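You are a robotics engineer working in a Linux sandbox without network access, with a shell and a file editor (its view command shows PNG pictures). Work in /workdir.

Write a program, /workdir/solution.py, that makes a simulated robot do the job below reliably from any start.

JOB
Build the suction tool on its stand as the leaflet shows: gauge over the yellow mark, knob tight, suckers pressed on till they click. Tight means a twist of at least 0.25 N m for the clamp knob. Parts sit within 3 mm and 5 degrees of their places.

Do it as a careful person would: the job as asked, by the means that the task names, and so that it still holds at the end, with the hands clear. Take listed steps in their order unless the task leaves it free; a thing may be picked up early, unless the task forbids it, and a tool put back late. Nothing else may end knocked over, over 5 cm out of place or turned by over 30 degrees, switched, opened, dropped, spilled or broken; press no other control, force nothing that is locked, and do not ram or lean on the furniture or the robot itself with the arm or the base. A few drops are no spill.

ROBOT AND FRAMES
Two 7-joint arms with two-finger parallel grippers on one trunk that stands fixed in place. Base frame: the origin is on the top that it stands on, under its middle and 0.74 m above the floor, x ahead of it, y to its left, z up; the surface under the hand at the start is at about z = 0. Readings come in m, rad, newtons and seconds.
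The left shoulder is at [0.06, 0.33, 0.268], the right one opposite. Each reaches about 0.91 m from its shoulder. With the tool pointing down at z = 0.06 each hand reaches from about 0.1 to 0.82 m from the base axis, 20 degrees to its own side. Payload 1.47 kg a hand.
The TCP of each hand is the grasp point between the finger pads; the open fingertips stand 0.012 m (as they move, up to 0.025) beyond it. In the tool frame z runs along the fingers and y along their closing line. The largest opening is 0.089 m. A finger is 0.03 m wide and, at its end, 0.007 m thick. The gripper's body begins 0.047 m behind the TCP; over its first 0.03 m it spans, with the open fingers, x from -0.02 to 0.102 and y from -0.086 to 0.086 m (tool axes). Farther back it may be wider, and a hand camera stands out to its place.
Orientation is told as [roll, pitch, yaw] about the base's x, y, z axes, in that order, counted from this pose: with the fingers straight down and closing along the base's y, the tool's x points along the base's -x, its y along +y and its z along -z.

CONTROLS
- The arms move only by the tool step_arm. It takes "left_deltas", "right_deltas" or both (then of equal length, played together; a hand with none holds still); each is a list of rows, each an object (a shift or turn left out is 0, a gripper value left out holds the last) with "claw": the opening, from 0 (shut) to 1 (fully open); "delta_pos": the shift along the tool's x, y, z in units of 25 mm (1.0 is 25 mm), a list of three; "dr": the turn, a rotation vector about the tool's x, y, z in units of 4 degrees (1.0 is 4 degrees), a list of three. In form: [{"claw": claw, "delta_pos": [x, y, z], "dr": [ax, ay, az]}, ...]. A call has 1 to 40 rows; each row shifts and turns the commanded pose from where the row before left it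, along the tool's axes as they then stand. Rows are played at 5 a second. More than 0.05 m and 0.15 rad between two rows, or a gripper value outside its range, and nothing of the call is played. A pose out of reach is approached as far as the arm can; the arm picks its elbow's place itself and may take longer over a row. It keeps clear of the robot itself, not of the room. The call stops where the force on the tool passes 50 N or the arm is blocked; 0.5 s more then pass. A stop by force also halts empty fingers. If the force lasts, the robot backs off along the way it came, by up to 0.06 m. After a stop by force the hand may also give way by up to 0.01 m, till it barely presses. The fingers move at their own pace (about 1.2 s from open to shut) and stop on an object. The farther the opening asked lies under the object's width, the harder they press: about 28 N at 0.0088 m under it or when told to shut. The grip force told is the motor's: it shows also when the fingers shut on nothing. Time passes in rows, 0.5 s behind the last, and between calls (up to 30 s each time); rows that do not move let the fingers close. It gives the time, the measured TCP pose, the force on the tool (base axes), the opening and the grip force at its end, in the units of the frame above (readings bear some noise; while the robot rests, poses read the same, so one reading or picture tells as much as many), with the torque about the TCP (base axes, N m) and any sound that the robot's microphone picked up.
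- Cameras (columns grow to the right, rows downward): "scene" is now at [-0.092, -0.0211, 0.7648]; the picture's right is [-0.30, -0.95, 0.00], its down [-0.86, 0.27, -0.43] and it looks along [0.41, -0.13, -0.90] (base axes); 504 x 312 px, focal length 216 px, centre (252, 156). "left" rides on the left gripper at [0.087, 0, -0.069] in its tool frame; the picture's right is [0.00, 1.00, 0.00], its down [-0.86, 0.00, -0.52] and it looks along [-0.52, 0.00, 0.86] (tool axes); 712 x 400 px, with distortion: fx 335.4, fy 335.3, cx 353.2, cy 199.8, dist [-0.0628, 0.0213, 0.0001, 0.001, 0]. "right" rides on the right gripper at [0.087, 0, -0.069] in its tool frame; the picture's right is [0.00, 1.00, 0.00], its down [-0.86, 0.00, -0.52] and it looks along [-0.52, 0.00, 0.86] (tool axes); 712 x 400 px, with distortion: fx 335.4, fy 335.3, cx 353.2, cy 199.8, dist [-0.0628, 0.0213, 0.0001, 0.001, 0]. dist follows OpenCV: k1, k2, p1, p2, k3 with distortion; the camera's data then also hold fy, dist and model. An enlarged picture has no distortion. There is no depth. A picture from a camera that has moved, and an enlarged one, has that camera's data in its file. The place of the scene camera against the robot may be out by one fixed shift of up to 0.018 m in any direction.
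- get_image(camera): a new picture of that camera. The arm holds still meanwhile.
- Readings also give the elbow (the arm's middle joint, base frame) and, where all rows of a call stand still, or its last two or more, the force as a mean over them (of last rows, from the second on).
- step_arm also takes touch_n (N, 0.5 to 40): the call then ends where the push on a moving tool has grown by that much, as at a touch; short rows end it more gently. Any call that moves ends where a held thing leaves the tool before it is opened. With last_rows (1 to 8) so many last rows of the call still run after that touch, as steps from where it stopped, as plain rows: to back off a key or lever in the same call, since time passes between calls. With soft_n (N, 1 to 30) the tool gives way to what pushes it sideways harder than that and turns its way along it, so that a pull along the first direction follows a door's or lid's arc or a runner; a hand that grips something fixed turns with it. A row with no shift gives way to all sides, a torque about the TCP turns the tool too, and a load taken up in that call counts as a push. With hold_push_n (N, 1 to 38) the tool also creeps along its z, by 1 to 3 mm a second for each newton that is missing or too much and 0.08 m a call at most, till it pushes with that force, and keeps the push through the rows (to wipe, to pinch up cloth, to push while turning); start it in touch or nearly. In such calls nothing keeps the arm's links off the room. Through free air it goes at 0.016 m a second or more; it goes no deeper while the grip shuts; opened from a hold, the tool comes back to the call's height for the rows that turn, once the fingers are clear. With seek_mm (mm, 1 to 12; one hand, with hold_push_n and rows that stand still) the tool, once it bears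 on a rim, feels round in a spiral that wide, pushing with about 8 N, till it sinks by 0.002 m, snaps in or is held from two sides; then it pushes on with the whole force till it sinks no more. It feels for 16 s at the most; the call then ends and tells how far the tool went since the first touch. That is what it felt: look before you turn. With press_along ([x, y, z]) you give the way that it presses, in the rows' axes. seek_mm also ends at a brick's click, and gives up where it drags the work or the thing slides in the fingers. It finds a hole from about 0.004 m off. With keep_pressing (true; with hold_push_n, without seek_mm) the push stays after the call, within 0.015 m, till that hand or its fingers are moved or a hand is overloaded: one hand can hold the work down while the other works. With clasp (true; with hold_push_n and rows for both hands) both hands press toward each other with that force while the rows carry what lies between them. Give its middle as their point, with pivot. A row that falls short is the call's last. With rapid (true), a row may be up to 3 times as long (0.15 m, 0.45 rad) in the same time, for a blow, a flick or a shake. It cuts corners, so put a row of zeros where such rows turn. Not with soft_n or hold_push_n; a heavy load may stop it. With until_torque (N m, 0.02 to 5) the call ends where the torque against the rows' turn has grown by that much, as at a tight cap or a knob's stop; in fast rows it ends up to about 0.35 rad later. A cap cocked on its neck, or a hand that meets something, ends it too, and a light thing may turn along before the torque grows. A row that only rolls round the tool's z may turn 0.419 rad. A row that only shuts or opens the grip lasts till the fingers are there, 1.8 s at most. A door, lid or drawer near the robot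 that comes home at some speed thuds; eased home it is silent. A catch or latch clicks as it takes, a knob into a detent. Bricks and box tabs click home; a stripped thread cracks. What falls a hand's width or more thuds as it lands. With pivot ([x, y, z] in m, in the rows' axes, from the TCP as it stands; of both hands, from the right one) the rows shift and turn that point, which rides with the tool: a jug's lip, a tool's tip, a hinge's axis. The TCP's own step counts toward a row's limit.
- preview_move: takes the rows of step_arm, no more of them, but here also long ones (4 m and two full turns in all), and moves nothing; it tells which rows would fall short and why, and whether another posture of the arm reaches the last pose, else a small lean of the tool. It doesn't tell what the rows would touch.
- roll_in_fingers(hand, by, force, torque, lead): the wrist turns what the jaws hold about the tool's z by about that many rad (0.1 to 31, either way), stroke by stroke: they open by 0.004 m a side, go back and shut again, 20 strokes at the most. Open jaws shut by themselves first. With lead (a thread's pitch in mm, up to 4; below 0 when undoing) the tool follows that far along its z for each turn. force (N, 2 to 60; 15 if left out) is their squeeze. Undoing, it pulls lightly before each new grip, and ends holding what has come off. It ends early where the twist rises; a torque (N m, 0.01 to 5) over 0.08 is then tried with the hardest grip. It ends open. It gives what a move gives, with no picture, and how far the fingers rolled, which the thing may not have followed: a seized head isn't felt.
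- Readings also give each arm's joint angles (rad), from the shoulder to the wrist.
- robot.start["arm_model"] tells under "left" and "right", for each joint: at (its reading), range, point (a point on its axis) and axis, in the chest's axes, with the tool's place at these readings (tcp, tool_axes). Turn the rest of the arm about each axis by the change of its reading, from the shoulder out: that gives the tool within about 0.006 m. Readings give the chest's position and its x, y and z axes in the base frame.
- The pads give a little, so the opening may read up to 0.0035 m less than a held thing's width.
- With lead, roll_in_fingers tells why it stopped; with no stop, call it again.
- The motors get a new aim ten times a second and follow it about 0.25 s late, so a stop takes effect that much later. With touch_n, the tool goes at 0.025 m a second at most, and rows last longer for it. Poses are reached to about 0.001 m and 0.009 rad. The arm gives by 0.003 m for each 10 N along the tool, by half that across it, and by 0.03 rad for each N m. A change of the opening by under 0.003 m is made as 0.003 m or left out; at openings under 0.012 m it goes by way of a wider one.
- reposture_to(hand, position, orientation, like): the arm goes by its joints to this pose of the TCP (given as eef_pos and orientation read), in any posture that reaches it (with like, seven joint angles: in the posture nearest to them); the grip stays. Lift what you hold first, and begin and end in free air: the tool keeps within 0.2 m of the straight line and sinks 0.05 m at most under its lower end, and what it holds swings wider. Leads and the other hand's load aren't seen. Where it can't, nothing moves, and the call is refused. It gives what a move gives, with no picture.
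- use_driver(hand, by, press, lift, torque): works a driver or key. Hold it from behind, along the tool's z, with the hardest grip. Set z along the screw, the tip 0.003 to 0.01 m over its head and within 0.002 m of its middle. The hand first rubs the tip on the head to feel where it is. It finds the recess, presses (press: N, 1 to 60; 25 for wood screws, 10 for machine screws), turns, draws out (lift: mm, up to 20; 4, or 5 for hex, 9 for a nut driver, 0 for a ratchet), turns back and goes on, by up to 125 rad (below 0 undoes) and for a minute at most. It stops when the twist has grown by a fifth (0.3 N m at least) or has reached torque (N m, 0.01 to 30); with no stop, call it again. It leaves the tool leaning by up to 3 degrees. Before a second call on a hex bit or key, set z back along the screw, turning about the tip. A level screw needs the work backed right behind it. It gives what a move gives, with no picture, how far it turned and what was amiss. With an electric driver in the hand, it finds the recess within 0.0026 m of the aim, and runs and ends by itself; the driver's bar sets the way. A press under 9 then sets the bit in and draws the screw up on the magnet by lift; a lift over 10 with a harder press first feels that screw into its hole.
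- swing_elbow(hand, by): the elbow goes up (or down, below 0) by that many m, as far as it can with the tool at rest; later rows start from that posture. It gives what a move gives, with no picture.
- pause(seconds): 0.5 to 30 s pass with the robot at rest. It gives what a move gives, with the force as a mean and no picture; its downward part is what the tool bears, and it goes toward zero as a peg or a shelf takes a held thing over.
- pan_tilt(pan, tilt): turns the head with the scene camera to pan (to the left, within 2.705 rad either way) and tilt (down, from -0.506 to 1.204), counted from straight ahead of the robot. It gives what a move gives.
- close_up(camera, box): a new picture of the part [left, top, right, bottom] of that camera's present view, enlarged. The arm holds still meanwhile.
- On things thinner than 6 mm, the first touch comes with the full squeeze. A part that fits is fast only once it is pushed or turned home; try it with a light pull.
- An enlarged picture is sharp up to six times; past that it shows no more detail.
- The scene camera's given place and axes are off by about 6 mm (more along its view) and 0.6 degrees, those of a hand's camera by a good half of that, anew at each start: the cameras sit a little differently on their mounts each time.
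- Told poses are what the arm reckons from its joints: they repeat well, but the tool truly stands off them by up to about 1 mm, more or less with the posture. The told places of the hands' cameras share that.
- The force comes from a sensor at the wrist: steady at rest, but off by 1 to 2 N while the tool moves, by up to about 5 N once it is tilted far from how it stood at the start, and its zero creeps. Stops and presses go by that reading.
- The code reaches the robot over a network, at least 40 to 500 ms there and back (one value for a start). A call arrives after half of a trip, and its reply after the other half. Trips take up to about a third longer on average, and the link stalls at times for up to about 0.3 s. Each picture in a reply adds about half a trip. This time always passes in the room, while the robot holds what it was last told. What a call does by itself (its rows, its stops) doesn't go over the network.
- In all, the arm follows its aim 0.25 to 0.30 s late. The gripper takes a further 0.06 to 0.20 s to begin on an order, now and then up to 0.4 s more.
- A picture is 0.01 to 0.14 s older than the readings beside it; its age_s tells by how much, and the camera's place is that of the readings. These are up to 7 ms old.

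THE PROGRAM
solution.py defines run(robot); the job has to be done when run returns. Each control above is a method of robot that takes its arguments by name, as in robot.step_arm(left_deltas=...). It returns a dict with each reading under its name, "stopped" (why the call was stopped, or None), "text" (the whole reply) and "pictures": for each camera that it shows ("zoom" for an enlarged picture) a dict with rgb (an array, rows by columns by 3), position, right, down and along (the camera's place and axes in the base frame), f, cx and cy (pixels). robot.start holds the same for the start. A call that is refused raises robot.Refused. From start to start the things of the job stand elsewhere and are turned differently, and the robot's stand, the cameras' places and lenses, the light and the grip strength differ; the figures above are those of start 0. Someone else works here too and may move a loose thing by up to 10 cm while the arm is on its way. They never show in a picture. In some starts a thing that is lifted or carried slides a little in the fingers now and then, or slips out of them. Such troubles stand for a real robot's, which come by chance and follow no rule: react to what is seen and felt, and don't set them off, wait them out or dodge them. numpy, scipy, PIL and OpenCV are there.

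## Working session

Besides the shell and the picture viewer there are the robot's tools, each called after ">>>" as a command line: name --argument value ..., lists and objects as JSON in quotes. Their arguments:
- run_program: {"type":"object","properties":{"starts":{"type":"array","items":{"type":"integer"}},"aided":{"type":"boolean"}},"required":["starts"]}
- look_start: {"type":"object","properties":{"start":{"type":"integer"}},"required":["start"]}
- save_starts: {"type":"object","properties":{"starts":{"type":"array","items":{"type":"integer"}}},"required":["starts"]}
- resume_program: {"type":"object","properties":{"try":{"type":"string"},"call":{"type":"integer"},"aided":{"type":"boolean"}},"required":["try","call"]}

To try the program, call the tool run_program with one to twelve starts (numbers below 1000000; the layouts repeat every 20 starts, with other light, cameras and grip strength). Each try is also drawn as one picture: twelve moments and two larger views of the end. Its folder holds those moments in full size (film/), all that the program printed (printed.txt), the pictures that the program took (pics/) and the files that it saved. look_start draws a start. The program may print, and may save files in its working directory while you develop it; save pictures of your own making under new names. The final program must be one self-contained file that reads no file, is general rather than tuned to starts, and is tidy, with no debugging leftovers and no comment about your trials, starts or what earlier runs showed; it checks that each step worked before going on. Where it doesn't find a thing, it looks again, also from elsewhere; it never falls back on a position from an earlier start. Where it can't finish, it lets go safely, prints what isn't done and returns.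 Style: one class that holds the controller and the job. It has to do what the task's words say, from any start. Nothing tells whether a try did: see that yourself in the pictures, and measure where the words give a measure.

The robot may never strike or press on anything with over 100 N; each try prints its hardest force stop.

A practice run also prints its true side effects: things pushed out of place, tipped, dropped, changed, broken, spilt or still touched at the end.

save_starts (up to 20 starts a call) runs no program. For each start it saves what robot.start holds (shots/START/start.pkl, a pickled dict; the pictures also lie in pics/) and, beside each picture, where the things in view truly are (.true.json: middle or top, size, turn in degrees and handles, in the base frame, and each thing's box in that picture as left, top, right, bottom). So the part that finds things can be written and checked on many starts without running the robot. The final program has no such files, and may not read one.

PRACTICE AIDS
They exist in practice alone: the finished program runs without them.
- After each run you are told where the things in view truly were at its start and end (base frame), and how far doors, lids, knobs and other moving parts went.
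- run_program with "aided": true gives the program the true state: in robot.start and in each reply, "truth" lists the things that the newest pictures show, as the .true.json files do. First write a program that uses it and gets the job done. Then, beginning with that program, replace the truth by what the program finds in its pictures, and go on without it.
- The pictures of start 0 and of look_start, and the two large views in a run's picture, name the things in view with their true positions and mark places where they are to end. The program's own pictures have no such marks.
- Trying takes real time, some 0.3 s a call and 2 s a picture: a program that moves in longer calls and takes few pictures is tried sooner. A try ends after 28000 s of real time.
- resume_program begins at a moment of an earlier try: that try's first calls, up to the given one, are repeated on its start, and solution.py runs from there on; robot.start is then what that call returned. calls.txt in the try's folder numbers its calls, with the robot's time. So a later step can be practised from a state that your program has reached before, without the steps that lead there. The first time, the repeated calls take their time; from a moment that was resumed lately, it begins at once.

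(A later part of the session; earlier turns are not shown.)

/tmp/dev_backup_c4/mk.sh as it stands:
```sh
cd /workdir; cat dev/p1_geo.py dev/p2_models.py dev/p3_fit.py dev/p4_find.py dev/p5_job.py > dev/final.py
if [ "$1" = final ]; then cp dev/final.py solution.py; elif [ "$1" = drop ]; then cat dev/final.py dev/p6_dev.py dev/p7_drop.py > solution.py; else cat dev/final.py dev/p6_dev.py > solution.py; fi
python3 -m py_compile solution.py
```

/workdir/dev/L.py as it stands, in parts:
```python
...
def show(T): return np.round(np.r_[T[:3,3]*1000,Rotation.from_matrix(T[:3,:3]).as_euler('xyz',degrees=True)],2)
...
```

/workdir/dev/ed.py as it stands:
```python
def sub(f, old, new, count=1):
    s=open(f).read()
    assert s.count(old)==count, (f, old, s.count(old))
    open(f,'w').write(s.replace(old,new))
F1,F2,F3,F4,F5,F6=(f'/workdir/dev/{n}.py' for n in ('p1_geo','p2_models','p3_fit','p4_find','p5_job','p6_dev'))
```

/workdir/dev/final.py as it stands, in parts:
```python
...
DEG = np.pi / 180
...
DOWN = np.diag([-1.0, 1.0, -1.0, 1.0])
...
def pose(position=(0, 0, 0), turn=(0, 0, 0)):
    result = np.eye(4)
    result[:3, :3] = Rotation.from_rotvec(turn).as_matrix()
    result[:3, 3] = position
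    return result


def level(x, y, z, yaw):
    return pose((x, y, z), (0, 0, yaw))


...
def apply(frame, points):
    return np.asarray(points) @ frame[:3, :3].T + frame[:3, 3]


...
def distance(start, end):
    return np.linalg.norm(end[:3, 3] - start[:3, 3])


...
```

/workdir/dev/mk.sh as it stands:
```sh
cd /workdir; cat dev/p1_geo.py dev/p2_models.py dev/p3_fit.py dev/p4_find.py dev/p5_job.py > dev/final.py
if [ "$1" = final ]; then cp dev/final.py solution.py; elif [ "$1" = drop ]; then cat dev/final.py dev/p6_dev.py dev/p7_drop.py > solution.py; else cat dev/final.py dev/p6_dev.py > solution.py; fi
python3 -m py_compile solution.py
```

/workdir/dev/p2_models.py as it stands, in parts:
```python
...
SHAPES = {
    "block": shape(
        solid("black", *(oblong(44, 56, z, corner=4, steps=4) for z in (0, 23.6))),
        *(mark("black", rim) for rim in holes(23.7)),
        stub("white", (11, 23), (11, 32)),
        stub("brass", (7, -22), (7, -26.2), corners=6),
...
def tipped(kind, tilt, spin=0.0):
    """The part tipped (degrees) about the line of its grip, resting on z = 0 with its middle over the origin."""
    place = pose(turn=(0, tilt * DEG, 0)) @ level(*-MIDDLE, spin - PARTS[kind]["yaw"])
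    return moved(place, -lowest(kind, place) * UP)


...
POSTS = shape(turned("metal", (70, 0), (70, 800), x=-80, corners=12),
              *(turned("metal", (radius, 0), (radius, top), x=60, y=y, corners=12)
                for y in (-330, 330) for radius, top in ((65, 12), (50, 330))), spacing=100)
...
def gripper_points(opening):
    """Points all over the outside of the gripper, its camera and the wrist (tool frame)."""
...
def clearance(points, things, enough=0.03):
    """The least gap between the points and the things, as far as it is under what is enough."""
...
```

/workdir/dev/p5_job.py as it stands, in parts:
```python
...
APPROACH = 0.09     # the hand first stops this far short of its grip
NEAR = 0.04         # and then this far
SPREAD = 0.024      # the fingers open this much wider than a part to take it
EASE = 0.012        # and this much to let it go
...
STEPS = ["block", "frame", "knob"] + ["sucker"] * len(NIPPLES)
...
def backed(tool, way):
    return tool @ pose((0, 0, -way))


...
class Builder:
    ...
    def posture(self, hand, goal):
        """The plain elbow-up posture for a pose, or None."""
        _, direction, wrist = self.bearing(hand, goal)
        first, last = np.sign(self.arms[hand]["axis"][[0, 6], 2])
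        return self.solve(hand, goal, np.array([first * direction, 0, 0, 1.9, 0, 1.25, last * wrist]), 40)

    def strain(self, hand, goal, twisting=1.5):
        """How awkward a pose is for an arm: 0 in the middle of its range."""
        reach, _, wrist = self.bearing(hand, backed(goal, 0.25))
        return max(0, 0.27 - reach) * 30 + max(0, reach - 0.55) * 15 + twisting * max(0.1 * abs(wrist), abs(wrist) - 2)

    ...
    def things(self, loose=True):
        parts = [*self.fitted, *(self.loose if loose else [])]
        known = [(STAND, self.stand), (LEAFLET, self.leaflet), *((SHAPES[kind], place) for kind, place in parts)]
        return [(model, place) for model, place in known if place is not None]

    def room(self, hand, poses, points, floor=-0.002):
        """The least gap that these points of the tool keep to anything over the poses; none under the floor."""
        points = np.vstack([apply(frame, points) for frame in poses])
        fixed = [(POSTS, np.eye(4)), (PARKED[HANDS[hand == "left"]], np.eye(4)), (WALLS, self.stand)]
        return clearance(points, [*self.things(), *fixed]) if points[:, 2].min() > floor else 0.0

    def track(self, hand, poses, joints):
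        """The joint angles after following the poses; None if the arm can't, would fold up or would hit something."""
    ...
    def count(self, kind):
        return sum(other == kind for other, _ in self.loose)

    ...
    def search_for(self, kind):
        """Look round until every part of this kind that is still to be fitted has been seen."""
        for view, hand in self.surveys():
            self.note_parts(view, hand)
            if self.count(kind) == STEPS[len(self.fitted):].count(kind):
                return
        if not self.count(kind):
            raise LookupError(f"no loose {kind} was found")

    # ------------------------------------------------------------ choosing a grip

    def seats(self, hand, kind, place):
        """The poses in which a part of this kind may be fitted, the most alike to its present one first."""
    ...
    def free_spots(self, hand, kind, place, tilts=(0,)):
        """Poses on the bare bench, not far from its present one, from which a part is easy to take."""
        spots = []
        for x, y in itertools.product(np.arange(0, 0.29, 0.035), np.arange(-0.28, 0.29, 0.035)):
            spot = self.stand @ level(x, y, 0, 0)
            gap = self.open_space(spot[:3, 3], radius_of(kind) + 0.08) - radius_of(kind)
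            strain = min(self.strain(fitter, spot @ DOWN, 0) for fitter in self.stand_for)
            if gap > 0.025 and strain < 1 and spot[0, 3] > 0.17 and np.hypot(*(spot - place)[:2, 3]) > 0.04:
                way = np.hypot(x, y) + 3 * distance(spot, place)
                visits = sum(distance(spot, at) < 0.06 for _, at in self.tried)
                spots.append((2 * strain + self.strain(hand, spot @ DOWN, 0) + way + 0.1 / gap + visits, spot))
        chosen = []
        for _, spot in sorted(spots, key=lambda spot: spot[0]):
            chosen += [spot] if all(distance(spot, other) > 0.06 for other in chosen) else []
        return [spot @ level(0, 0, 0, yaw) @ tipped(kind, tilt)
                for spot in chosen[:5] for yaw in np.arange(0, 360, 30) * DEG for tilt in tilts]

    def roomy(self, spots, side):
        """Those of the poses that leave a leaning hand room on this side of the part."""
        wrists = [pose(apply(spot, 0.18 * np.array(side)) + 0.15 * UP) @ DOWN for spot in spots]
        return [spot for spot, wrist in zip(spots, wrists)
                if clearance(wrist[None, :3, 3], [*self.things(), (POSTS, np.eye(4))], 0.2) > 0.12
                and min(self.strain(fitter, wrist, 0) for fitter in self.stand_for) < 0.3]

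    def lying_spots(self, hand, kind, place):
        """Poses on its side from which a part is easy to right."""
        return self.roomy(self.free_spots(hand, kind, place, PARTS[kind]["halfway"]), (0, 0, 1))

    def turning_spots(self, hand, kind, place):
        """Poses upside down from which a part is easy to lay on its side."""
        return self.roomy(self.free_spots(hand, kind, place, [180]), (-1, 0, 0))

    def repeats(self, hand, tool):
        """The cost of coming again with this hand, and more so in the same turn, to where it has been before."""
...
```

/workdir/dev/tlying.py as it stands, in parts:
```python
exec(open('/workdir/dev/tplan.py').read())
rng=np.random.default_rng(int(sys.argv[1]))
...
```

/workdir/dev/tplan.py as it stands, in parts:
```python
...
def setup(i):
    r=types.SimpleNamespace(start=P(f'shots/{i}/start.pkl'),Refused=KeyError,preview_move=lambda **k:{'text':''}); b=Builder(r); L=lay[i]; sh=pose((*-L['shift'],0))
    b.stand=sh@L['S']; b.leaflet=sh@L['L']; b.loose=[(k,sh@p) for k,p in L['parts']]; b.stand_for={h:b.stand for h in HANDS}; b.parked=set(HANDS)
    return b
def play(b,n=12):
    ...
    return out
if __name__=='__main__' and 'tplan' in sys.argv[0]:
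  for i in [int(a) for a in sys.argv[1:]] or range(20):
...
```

```bash
cd /workdir && cat dev/tlying.py dev/ttop.py; python3 - <<'EOF'
exec(open('/workdir/dev/ed.py').read())
s=open(F5).read()
a=s.index('    def roomy(self'); b=s.index('    def lying_spots')
sub(F5,s[a:b],'''    def roomy(self, spots, side):
        """Those of the poses that leave a hand room to come leaning in from this side of the part."""
        points = gripper_points(OPEN)

        def serves(hand, spot):
            heading = np.arctan2(*(spot[:3, :3] @ side)[1::-1])
            tool = level(*spot[:2, 3], 0.04, heading) @ pose(turn=(0, 45 * DEG, 0)) @ DOWN
            poses = [backed(tool, APPROACH), tool]
            if self.strain(hand, poses[0]) > 0.6 or self.room(hand, poses, points) < 0.02:
                return False
            joints = self.posture(hand, poses[0])
            return joints is not None and self.track(hand, poses, joints) is not None

        return [spot for spot in spots if any(serves(hand, spot) for hand in self.stand_for)]

''')
s=open(F5).read()
open(F5,'w').write(s.replace('0.0887','OPEN'))
sub(F5,'''SPREAD = 0.024 ''','''OPEN = 0.0887       # the widest opening
SPREAD = 0.024 ''')
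sub(F5,'''        spots = []
        for x, y in itertools.product(np.arange(0, 0.29''','''        spots, visited = [], self.doubted + [at for _, at in self.tried]
        for x, y in itertools.product(np.arange(0, 0.29''')
sub(F5,'''sum(distance(spot, at) < 0.06 for _, at in self.tried)''','''sum(distance(spot, at) < 0.06 for at in visited)''')
sub(F5,'''        if not self.count(kind):
            raise LookupError(f"no loose {kind} was found")
''','''        if not self.count(kind):
            doubts, self.doubted = self.doubted, []
            raise (RuntimeError if doubts else LookupError)(f"no loose {kind} was found")
''')
sub(F5,'''        """Look round until every part of this kind that is still to be fitted has been seen."""''',
'''        """Look round until every part of this kind that is still to be fitted has been seen.

        Finding none ends the job, unless there are doubted places that another search can try again.
        """''')
EOF
cat > dev/tflip.py <<'EOF'
exec(open('/workdir/dev/tplan.py').read().split("if __name__")[0])
rng=np.random.default_rng(int(sys.argv[1]))
for _ in range(int(sys.argv[2])):
    i=int(rng.integers(20)); b=setup(i); kind=['block','block','knob','sucker','sucker'][rng.integers(5)]
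    n={'block':0,'knob':2,'sucker':6}[kind]
    for k in STEPS[:n]:
        j=[x[0] for x in b.loose].index(k); p=b.loose.pop(j)[1]; b.fitted.append((k,b.seats('left',k,p)[0]))
    b.loose=[x for x in b.loose if x[0]!=kind]
    while True:
        p=b.stand@level(rng.uniform(-.08,.25),rng.uniform(-.28,.28),0,rng.uniform(0,6.3))@tipped(kind,180)
        if p[0,3]>.1 and clearance(apply(p,SHAPES[kind]['point']),[*b.things(),(POSTS,np.eye(4))])>.003: break
    b.loose.append((kind,p)); t=time.time(); out=[]
    for _ in range(7):
        out+=play(b,1)
        if len(b.fitted)>n or 'FAIL' in out[-1]: break
    print(i,kind,show(p)[:2].round(),re.sub(r' L\d+ low\d+ z\d+','','|'.join(out)),round(time.time()-t),flush=True)
EOF
sh dev/mk.sh drop; (timeout 560 python3 dev/tflip.py 1 16 > /tmp/a.txt 2>&1 & timeout 560 python3 dev/tflip.py 2 16 > /tmp/b.txt 2>&1; wait; cat /tmp/a.txt /tmp/b.txt)
```

```text
exec(open('/workdir/dev/tplan.py').read())
rng=np.random.default_rng(int(sys.argv[1]))
for k in range(int(sys.argv[2])):
    i=rng.integers(20); b=setup(i)
    kind=['sucker','sucker','sucker','knob','block'][k%5]
    n=STEPS.index(kind)+(3 if kind=='sucker' else 0)
    for kd in STEPS[:n]: b.fitted.append((kd,b.seats('left',kd,level(*rng.uniform(-1,1,2),0,0))[0]))
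    b.loose=[(kd,p) for kd,p in b.loose if kd in STEPS[n:] and kd!=kind]
    tilt=PARTS[kind]['rests'][1 if k%5 in(0,1,4) else 2 if k%5==3 else 0]
    R=float(sys.argv[3])
    while True:
        x,y=rng.uniform(-R,R,2); z=PLATE if max(abs(x),abs(y))<.048 else 0
        p=b.stand@level(x,y,z+1e-4,rng.uniform(0,6.28))@tipped(kind,tilt,np.pi/2*(kind=='block'))
        if p[0,3]>.08 and clearance(apply(p,SHAPES[kind]['point']),[*b.things(),(POSTS,np.eye(4))])>0: break
    b.loose.append((kind,p)); t=time.time()
    print(i,kind,tilt,(np.array([x,y,z])*1000).round(),'|'.join(play(b,1 if kind=='block' else 4)),round(time.time()-t),flush=True)
exec(open('/workdir/dev/tplan.py').read())
rng=np.random.default_rng(int(sys.argv[1]))
for k in range(int(sys.argv[2])):
    i=rng.integers(20); b=setup(i); kind='sucker'
    for kd in STEPS[:6]: b.fitted.append((kd,b.seats('left',kd,level(*rng.uniform(-1,1,2),0,0))[0]))
    b.loose=[]; tilt=[0,90][k%2]; z=[.084,PLATE][int(sys.argv[3])]
    while True:
        x,y=(rng.uniform(-.018,.018),rng.uniform(-.065,.065)) if z>.05 else rng.uniform(-.048,.048,2)
        p=b.stand@level(x,y,z+2e-4,rng.uniform(0,6.28))@tipped(kind,tilt)
        if clearance(apply(p,SHAPES[kind]['point']),b.things())>0: break
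    b.loose.append((kind,p)); t=time.time()
    print(i,tilt,(np.array([x,y,z])*1000).round(),'|'.join(play(b,1)),round(time.time()-t),flush=True)
9 knob [ 278. -246.] MOVE l lean55>41 ?|MOVE l lean42>42|kl 54
9 sucker [229. -32.] MOVE r lean42>54|MOVE r lean42>42|sr 29
0 sucker [ 102. -225.] MOVE l lean42>54|MOVE l lean56>28|sr 131
18 block [ 552. -314.] MOVE r lean55>51|MOVE r lean46>28|br 24
5 block [ 402. -311.] MOVE r lean55>51|MOVE r lean46>28|br 18
15 sucker [ 350. -229.] MOVE r lean42>54|MOVE l lean56>28|sr 37
4 knob [ 383. -239.] MOVE r lean55>41|MOVE r lean56>28|kr 14
10 sucker [ 392. -327.] MOVE r lean42>54|MOVE r lean29>55|sr 19
11 sucker [229.  -7.] MOVE r lean42>54|MOVE r lean42>42|sr 96
13 sucker [ 188. -285.] MOVE r lean42>54|MOVE r lean29>55|sr 22
18 block [223. -46.] MOVE r lean42>48|MOVE l lean48>42|br 51
16 sucker [ 199. -234.] MOVE r lean42>54|MOVE r lean56>28|sr 19
17 block [ 376. -379.] MOVE r lean55>51|MOVE r lean46>28|br 6
9 sucker [ 185. -108.] MOVE r lean42>54|MOVE r lean42>42|sl 18
16 block [ 493. -252.] MOVE r lean42>48|MOVE r lean48>42|br 4
6 sucker [180. 375.] MOVE l lean42>54 ?|MOVE r lean56>28|sl 58
11 block [ 310. -306.] PUSH r lean0 [-40. -69.] z28 1s|MOVE r lean42>48|MOVE r lean48>42|br 11
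14 knob [ 252. -179.] MOVE r lean55>41|MOVE r lean42>42|kr 16
18 sucker [ 200. -210.] MOVE r lean42>54 ?|MOVE r lean29>55|sr 52
6 block [251. -19.] MOVE r lean42>48|MOVE r lean48>42|bl 98
19 block [ 210. -328.] MOVE r lean55>51|MOVE r lean5>5|MOVE r lean46>28|br 26
14 block [ 418. -352.] MOVE r lean42>48|MOVE r lean48>42|MOVE r lean28>28|br 18
9 knob [ 356. -213.] MOVE r lean55>41|MOVE r lean56>28|kr 17
4 knob [ 239. -273.] MOVE r lean42>54|MOVE r lean56>28|kr 11
8 knob [242. -60.] MOVE r lean42>54|MOVE l lean56>28|kr 23
1 block [ 456. -284.] MOVE l lean42>48|MOVE r lean48>42|br 84
8 block [ 150. -202.] MOVE r lean42>48|MOVE r lean48>42|br 16
15 knob [304.  34.] MOVE l lean42>54|MOVE l lean56>28|kr 9
15 sucker [331. 119.] MOVE l lean42>54|MOVE l lean56>28|sl 17
7 block [ 280. -317.] MOVE r lean42>48|MOVE r lean48>42|br 36
```

```bash
cd /workdir && awk 'length>120' dev/p[1-5]_*.py; cat dev/mk.sh; wc -l dev/p*.py; cat dev/p1_geo.py dev/p2*.py
```

```text
cd /workdir; cat dev/p1_geo.py dev/p2_models.py dev/p3_fit.py dev/p4_find.py dev/p5_job.py > dev/final.py
if [ "$1" = final ]; then cp dev/final.py solution.py; elif [ "$1" = drop ]; then cat dev/final.py dev/p6_dev.py dev/p7_drop.py > solution.py; else cat dev/final.py dev/p6_dev.py > solution.py; fi
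python3 -m py_compile solution.py
  134 dev/p1_geo.py
  170 dev/p2_models.py
  172 dev/p3_fit.py
  187 dev/p4_find.py
  996 dev/p5_job.py
   67 dev/p6_dev.py
   23 dev/p7_drop.py
   17 dev/p8_torque.py
    7 dev/pic.py
 1773 total
import itertools
import re

import cv2
import numpy as np
from scipy.optimize import least_squares
from scipy.spatial import ConvexHull
from scipy.spatial.transform import Rotation

MM = 0.001
DEG = np.pi / 180
UP = np.array([0.0, 0.0, 1.0])
DOWN = np.diag([-1.0, 1.0, -1.0, 1.0])


# ---------------------------------------------------------------- poses (4 x 4 matrices)

def pose(position=(0, 0, 0), turn=(0, 0, 0)):
    result = np.eye(4)
    result[:3, :3] = Rotation.from_rotvec(turn).as_matrix()
    result[:3, 3] = position
    return result


def level(x, y, z, yaw):
    return pose((x, y, z), (0, 0, yaw))


def moved(start, shift=(0, 0, 0), turn=(0, 0, 0)):
    """The pose shifted along, and turned in place about, the base's axes."""
    result = pose(start[:3, 3] + shift, turn)
    result[:3, :3] = result[:3, :3] @ start[:3, :3]
    return result


def apply(frame, points):
    return np.asarray(points) @ frame[:3, :3].T + frame[:3, 3]


def inverse(frame):
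    return np.linalg.inv(frame)


def turn_between(start, end):
    return Rotation.from_matrix(end[:3, :3] @ start[:3, :3].T).as_rotvec()


def distance(start, end):
    return np.linalg.norm(end[:3, 3] - start[:3, 3])


def yaw_of(frame):
    return np.arctan2(frame[1, 0], frame[0, 0])


def tilt_of(frame):
    return np.arccos(np.clip(frame[2, 2], -1, 1))


def wrap(angle, period=2 * np.pi):
    return (angle + period / 2) % period - period / 2


def unit(vectors):
    return vectors / np.maximum(np.linalg.norm(vectors, axis=-1, keepdims=True), 1e-12)


# ---------------------------------------------------------------- shapes (drawn in mm)

# For each colour: the picture layer that shows it, and the sign of its contrast there.
COLOURS = {"black": (0, -1), "white": (0, 1), "metal": (0, 0),
           "blue": (1, -1), "slate": (1, -1), "brass": (1, 1), "red": (2, 1)}


def ring(radius, z, x=0.0, y=0.0, corners=24, phase=0.0):
    angles = phase + np.arange(corners) * 2 * np.pi / corners
    return np.column_stack([x + radius * np.cos(angles), y + radius * np.sin(angles),
                            np.full(corners, float(z))])


def oblong(length, width, z, x=0.0, y=0.0, corner=0.0, steps=2):
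    points = []
    for quarter, (sx, sy) in enumerate([(1, 1), (-1, 1), (-1, -1), (1, -1)]):
        for angle in (quarter + np.linspace(0, 1, steps if corner else 1)) * np.pi / 2:
            points.append([x + sx * (length / 2 - corner) + corner * np.cos(angle),
                           y + sy * (width / 2 - corner) + corner * np.sin(angle), z])
    return np.array(points)


def solid(colour, *outlines):
    """A convex body round the outlines, with its edges and the faces on both sides of each."""
    points = np.vstack(outlines) * MM
    hull = ConvexHull(points)
    edges = []
    for face, (corners, others) in enumerate(zip(hull.simplices, hull.neighbors)):
        for k, other in enumerate(others):
            one, two = hull.equations[face, :3], hull.equations[other, :3]
            if other > face and one @ two < 0.99999:
                edges.append((*points[np.delete(corners, k)], one, two, one + two))
    return {"colour": colour, "edges": edges, "points": points[hull.vertices],
            "planes": np.unique(hull.equations.round(7), axis=0)}


def mark(colour, outline):
    """A flat marking or a hole's rim, drawn anticlockwise as seen from its open side."""
    points = np.asarray(outline, float) * MM
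    following = np.roll(points, -1, axis=0)
    normal = unit(np.cross(points, following).sum(axis=0))
    return {"colour": colour,
            "edges": [(a, b, normal, -normal, np.cross(b - a, normal)) for a, b in zip(points, following)]}


def chamfered(length, width, height, chamfer, y=0.0):
    inner = length - 2 * chamfer, width - 2 * chamfer
    return [*(oblong(*inner, z, y=y) for z in (0, height)),
            *(oblong(length, width, z, y=y, corner=chamfer) for z in (chamfer, height - chamfer))]


def shape(*pieces, spacing=1.2, creases=True):
    """Join solids and marks, and spread sample points along all their edges."""
    rows = []
    for piece in pieces:
        for a, b, one, two, out in piece["edges"]:
            length = np.linalg.norm(b - a)
            count = int(np.ceil(length / (spacing * MM)))
            rows += [[*(a + (b - a) * (k + 0.5) / count), *(b - a) / count, *one, *two, *out,
                      *COLOURS[piece["colour"]], "planes" not in piece] for k in range(count)]
    rows = np.array(rows)
    solids = [piece for piece in pieces if "planes" in piece]
    return {"point": rows[:, 0:3], "step": rows[:, 3:6], "one": rows[:, 6:9], "two": rows[:, 9:12],
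            "out": rows[:, 12:15], "layer": rows[:, 15].astype(int), "sign": rows[:, 16],
            "marked": rows[:, 17] > 0, "creases": creases, "solids": solids,
            "corners": np.vstack([piece["points"] for piece in solids])}


def turned(colour, *profile, x=0.0, y=0.0, corners=24, phase=0.0):
    return solid(colour, *(ring(radius, z, x, y, corners, phase) for radius, z in profile))


def stub(colour, *profile, corners=24):
    """A turned piece that lies along x, at half the block's height."""
    return solid(colour, *(ring(radius, x, corners=corners)[:, [2, 0, 1]] + (0, 0, 12) for radius, x in profile))


def lobe(number, z):
    angles = (number + np.array([-0.38, -0.12, 0.12, 0.38])) * 2 * np.pi / 7
    radii = np.array([18, 21, 21, 18])
    return np.column_stack([radii * np.cos(angles), radii * np.sin(angles), np.full(4, z)])


def holes(z, wider=0.0, corners=24):
    return [ring(radius + wider, z, 0, y, corners) for radius, y in ((3.45, -18), (4.65, 0), (3.45, 18))]


def sucker(squash=1.0):
    profiles = ([(9, 0), (9, 13)], [(9, 10.6), (13.55, 13.6), (9, 16.6)],
                [(9, 16.8), (14.1, 19.8), (9, 22.8)], [(9, 23), (15, 28.4)])
    return shape(*(solid("blue", *(ring(radius, z, corners=32) * (1, squash, 1) for radius, z in profile))
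                   for profile in profiles))


# Every shape stands on z = 0. The yellow mark and the gauge lie along x, the pins along y.
NIPPLES = [(x, y) for x in (-34, 34) for y in (-59, 59)]
STAND = shape(
    solid("slate", *chamfered(110, 110, 7.7, 1.5)),
    mark("brass", [(52.5, -17.4, 8), (52.5, 17.4, 8), (28, 0, 8)]),
    turned("metal", (22.5, 7.7), (22.5, 29)),
    turned("red", (30.6, 28.6), (31.3, 29.3), (31.3, 49.3), (30.6, 50), corners=40),
    *(turned("metal", (3, 50), (3, 80.8), (2, 81.8), y=y) for y in (-18, 18)),
    turned("metal", (4, 50), (4, 97.5), (3, 98.5)))
SHAPES = {
    "block": shape(
        solid("black", *(oblong(44, 56, z, corner=4, steps=4) for z in (0, 23.6))),
        *(mark("black", rim) for rim in holes(23.7)),
        stub("white", (11, 23), (11, 32)),
        stub("brass", (7, -22), (7, -26.2), corners=6),
        stub("brass", (5, -26.2), (3.7, -39.9))),
    "frame": shape(
        solid("metal", *(oblong(39.5, 95.6, z, corner=0.7) for z in (0, 9.8))),
        *(mark("metal", rim) for rim in holes(9.9)),
        *(solid("metal", *chamfered(92, 22, 10, 2, y)) for y in (-59, 59)),
        *(mark("black", oblong(46, 6, 10.1, y=y)) for y in (-59, 59)),
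        *(turned("brass", (7.8, 10), (7.8, 14), x=x, y=y, corners=6, phase=30 * DEG) for x, y in NIPPLES),
        *(turned("brass", (3.45, 14), (3.45, 22.7), (2.3, 23.8), x=x, y=y) for x, y in NIPPLES)),
    "knob": shape(
        *(solid("black", lobe(k, 8.5), lobe(k, 20.5)) for k in range(7)),
        solid("black", *(lobe(k, z)[[0, 3]] for k in range(7) for z in (8.5, 20.5))),
        turned("black", (11, 0), (11, 8.5)),
        mark("brass", ring(6.2, 20.9)), creases=False),
    "sucker": sucker(),
}

# width: across the pads; tips: the fingertips' height over the part's foot; asked: the opening that
# holds it; yaw: the tool's turn against the part; alike: in how many turns it looks the same; seat:
# its foot's height when it is on; rests: the tilts (degrees) in which it is looked for on the bench;
# halfway: the tilts in which it is let go on the way from upside down to upright.
PARTS = {
    "block": {"width": 0.056, "tips": 0.004, "asked": 0.0, "yaw": 0, "alike": 1, "seat": 0.050,
              "rests": [0, 90], "halfway": [-74, 90]},
    "frame": {"width": 0.040, "tips": 0.0015, "asked": 0.0, "yaw": 90 * DEG, "alike": 2, "seat": 0.074,
              "rests": [0], "halfway": []},
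    "knob": {"width": 0.040, "tips": 0.006, "asked": 0.0, "yaw": 90 * DEG, "alike": 7, "seat": 0.084,
             "rests": [0, 42, 180, 90], "halfway": [-84, 84]},
    "sucker": {"width": 0.030, "tips": 0.010, "asked": 0.016, "yaw": 0, "alike": 24, "seat": 0.088,
               "rests": [0, 84, 71.5, 180], "halfway": [-84, 84]},
}
OVERTURNED = pose((0, 0, 0.0236), (np.pi, 0, 0))
MIDDLE = np.array([0.0, 0.0, 0.014])
BRASS = np.array([(x, y, 15) for x, y in NIPPLES]) * MM
PLATE = 0.0077


def lowest(kind, place):
    return apply(place, SHAPES[kind]["corners"])[:, 2].min()


def radius_of(kind):
    return np.linalg.norm(SHAPES[kind]["corners"][:, :2], axis=1).max()


def tipped(kind, tilt, spin=0.0):
    """The part tipped (degrees) about the line of its grip, resting on z = 0 with its middle over the origin."""
    place = pose(turn=(0, tilt * DEG, 0)) @ level(*-MIDDLE, spin - PARTS[kind]["yaw"])
    return moved(place, -lowest(kind, place) * UP)


def on_leaflet(points):
    """Places on the leaflet's face (to the right of and up from the middle of its foot), in its frame."""
    return np.array([(-up * np.sin(30 * DEG), right, up * np.cos(30 * DEG)) for right, up in points])


# The leaflet faces along x. Its blue drawings serve to find it.
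LEAFLET = shape(
    solid("white", on_leaflet([(-210, 0), (210, 0), (210, 305), (-210, 305)]), [(-193, -210, 0), (-193, 210, 0)]),
    *(mark("blue", on_leaflet(drawing)) for drawing in (
        [(58, 98), (66, 84), (184, 84), (193, 98), (174, 116), (76, 116)],
        [(58, 32), (76, 14), (175, 14), (194, 32), (182, 47), (68, 47)],
        [(-74, 35), (-17, 14), (21, 45), (-36, 62)],
        [(-197, 189), (-144, 168), (-108, 198), (-159, 215)],
        [(-97, 168), (-43, 148), (-6, 179), (-60, 196)],
        [(12, 164), (54, 147), (87, 172), (44, 186)],
        [(-185, 27), (-146, 12), (-119, 35), (-157, 47)])), spacing=6)


# The robot's fixed parts, what bounds the bench (in the stand's frame), and each arm as it stands parked.
POSTS = shape(turned("metal", (70, 0), (70, 800), x=-80, corners=12),
              *(turned("metal", (radius, 0), (radius, top), x=60, y=y, corners=12)
                for y in (-330, 330) for radius, top in ((65, 12), (50, 330))), spacing=100)
WALLS = shape(solid("metal", *(oblong(200, 2000, z, x=-430) for z in (0, 900))),
              *(solid("metal", *(oblong(2000, 200, z, y=y) for z in (0, 900))) for y in (-780, 780)), spacing=500)
PARKED = {hand: shape(solid("metal", ring(120, 215, 60, side * 330), ring(120, 600, 30, side * 345)),
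                      turned("metal", (150, 595), (150, 900), x=270, y=side * 215, corners=12), spacing=100)
          for hand, side in (("left", 1), ("right", -1))}


def fingertip(opening):
    """How far the fingertips stand beyond the TCP: the fingers swing on links of 55 mm."""
    return np.sqrt(0.055 ** 2 - (opening / 2 - 0.0089) ** 2) - 0.030


def finger_pieces(opening):
    """The fingers and their links, each as a pair of sections (tool frame, mm)."""
    inner, tip = opening / 2 / MM, fingertip(opening) / MM
    knee = 86 - 0.55 * (44.4 - inner)
    return [[oblong(width, outer - start, z, y=side * (start + outer) / 2) for width, start, outer, z in sections]
            for side in (-1, 1) for sections in (
                [(30, inner, inner + 7, tip), (30, inner, inner + 7, tip - 10)],
                [(30, inner, inner + 13, tip - 10), (30, inner, inner + 13, tip - 42)],
                [(28, inner, inner + 15, tip - 42), (28, 0.8 * inner, inner + 18, -47)],
                [(14, inner, inner + 15, tip - 42), (14, knee - 20, knee, tip - 74)],
                [(14, knee - 20, knee, tip - 74), (14, 50, 54, -88)])]


def fingers(opening):
    return shape(*(solid("black", *sections) for sections in finger_pieces(opening)), spacing=100)


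def gripper_points(opening):
    """Points all over the outside of the gripper, its camera and the wrist (tool frame)."""
    body = [(oblong(50, 104, -46, x=3), oblong(74, 92, -152)),
            (oblong(26, 40, -81, x=-46), oblong(26, 40, -118, x=-46)),
            (oblong(36, 28, -65, x=92), oblong(36, 28, -97, x=92)),
            (oblong(10, 12, -83, x=80), oblong(10, 12, -122, x=36))]
    points = [ring(44, z, corners=12) for z in range(-165, -300, -25)]
    for near, far in [*finger_pieces(opening), *body]:
        sizes = np.linalg.norm([near[1] - near[0], near[3] - near[0], far[0] - near[0]], axis=1)
        u, v, w = np.meshgrid(*(np.linspace(0, 1, int(size / 12) + 2) for size in sizes), indexing="ij")
        u, v, w = (share[(u % 1 == 0) | (v % 1 == 0) | (w == 0)][:, None] for share in (u, v, w))
        corner = (1 - w) * near[:, None] + w * far[:, None]
        points.append(corner[0] + u * (corner[1] - corner[0]) + v * (corner[3] - corner[0]))
    return np.vstack(points) * MM


def clearance(points, things, enough=0.03):
    """The least gap between the points and the things, as far as it is under what is enough."""
    gap = enough
    for model, place in things:
        local = apply(inverse(place), points)
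        low, high = model["corners"].min(axis=0) - gap, model["corners"].max(axis=0) + gap
        local = local[np.all((local > low) & (local < high), axis=1)]
        for piece in model["solids"] if len(local) else []:
            gap = min(gap, (local @ piece["planes"][:, :3].T + piece["planes"][:, 3]).max(axis=1).min())
    return gap
```

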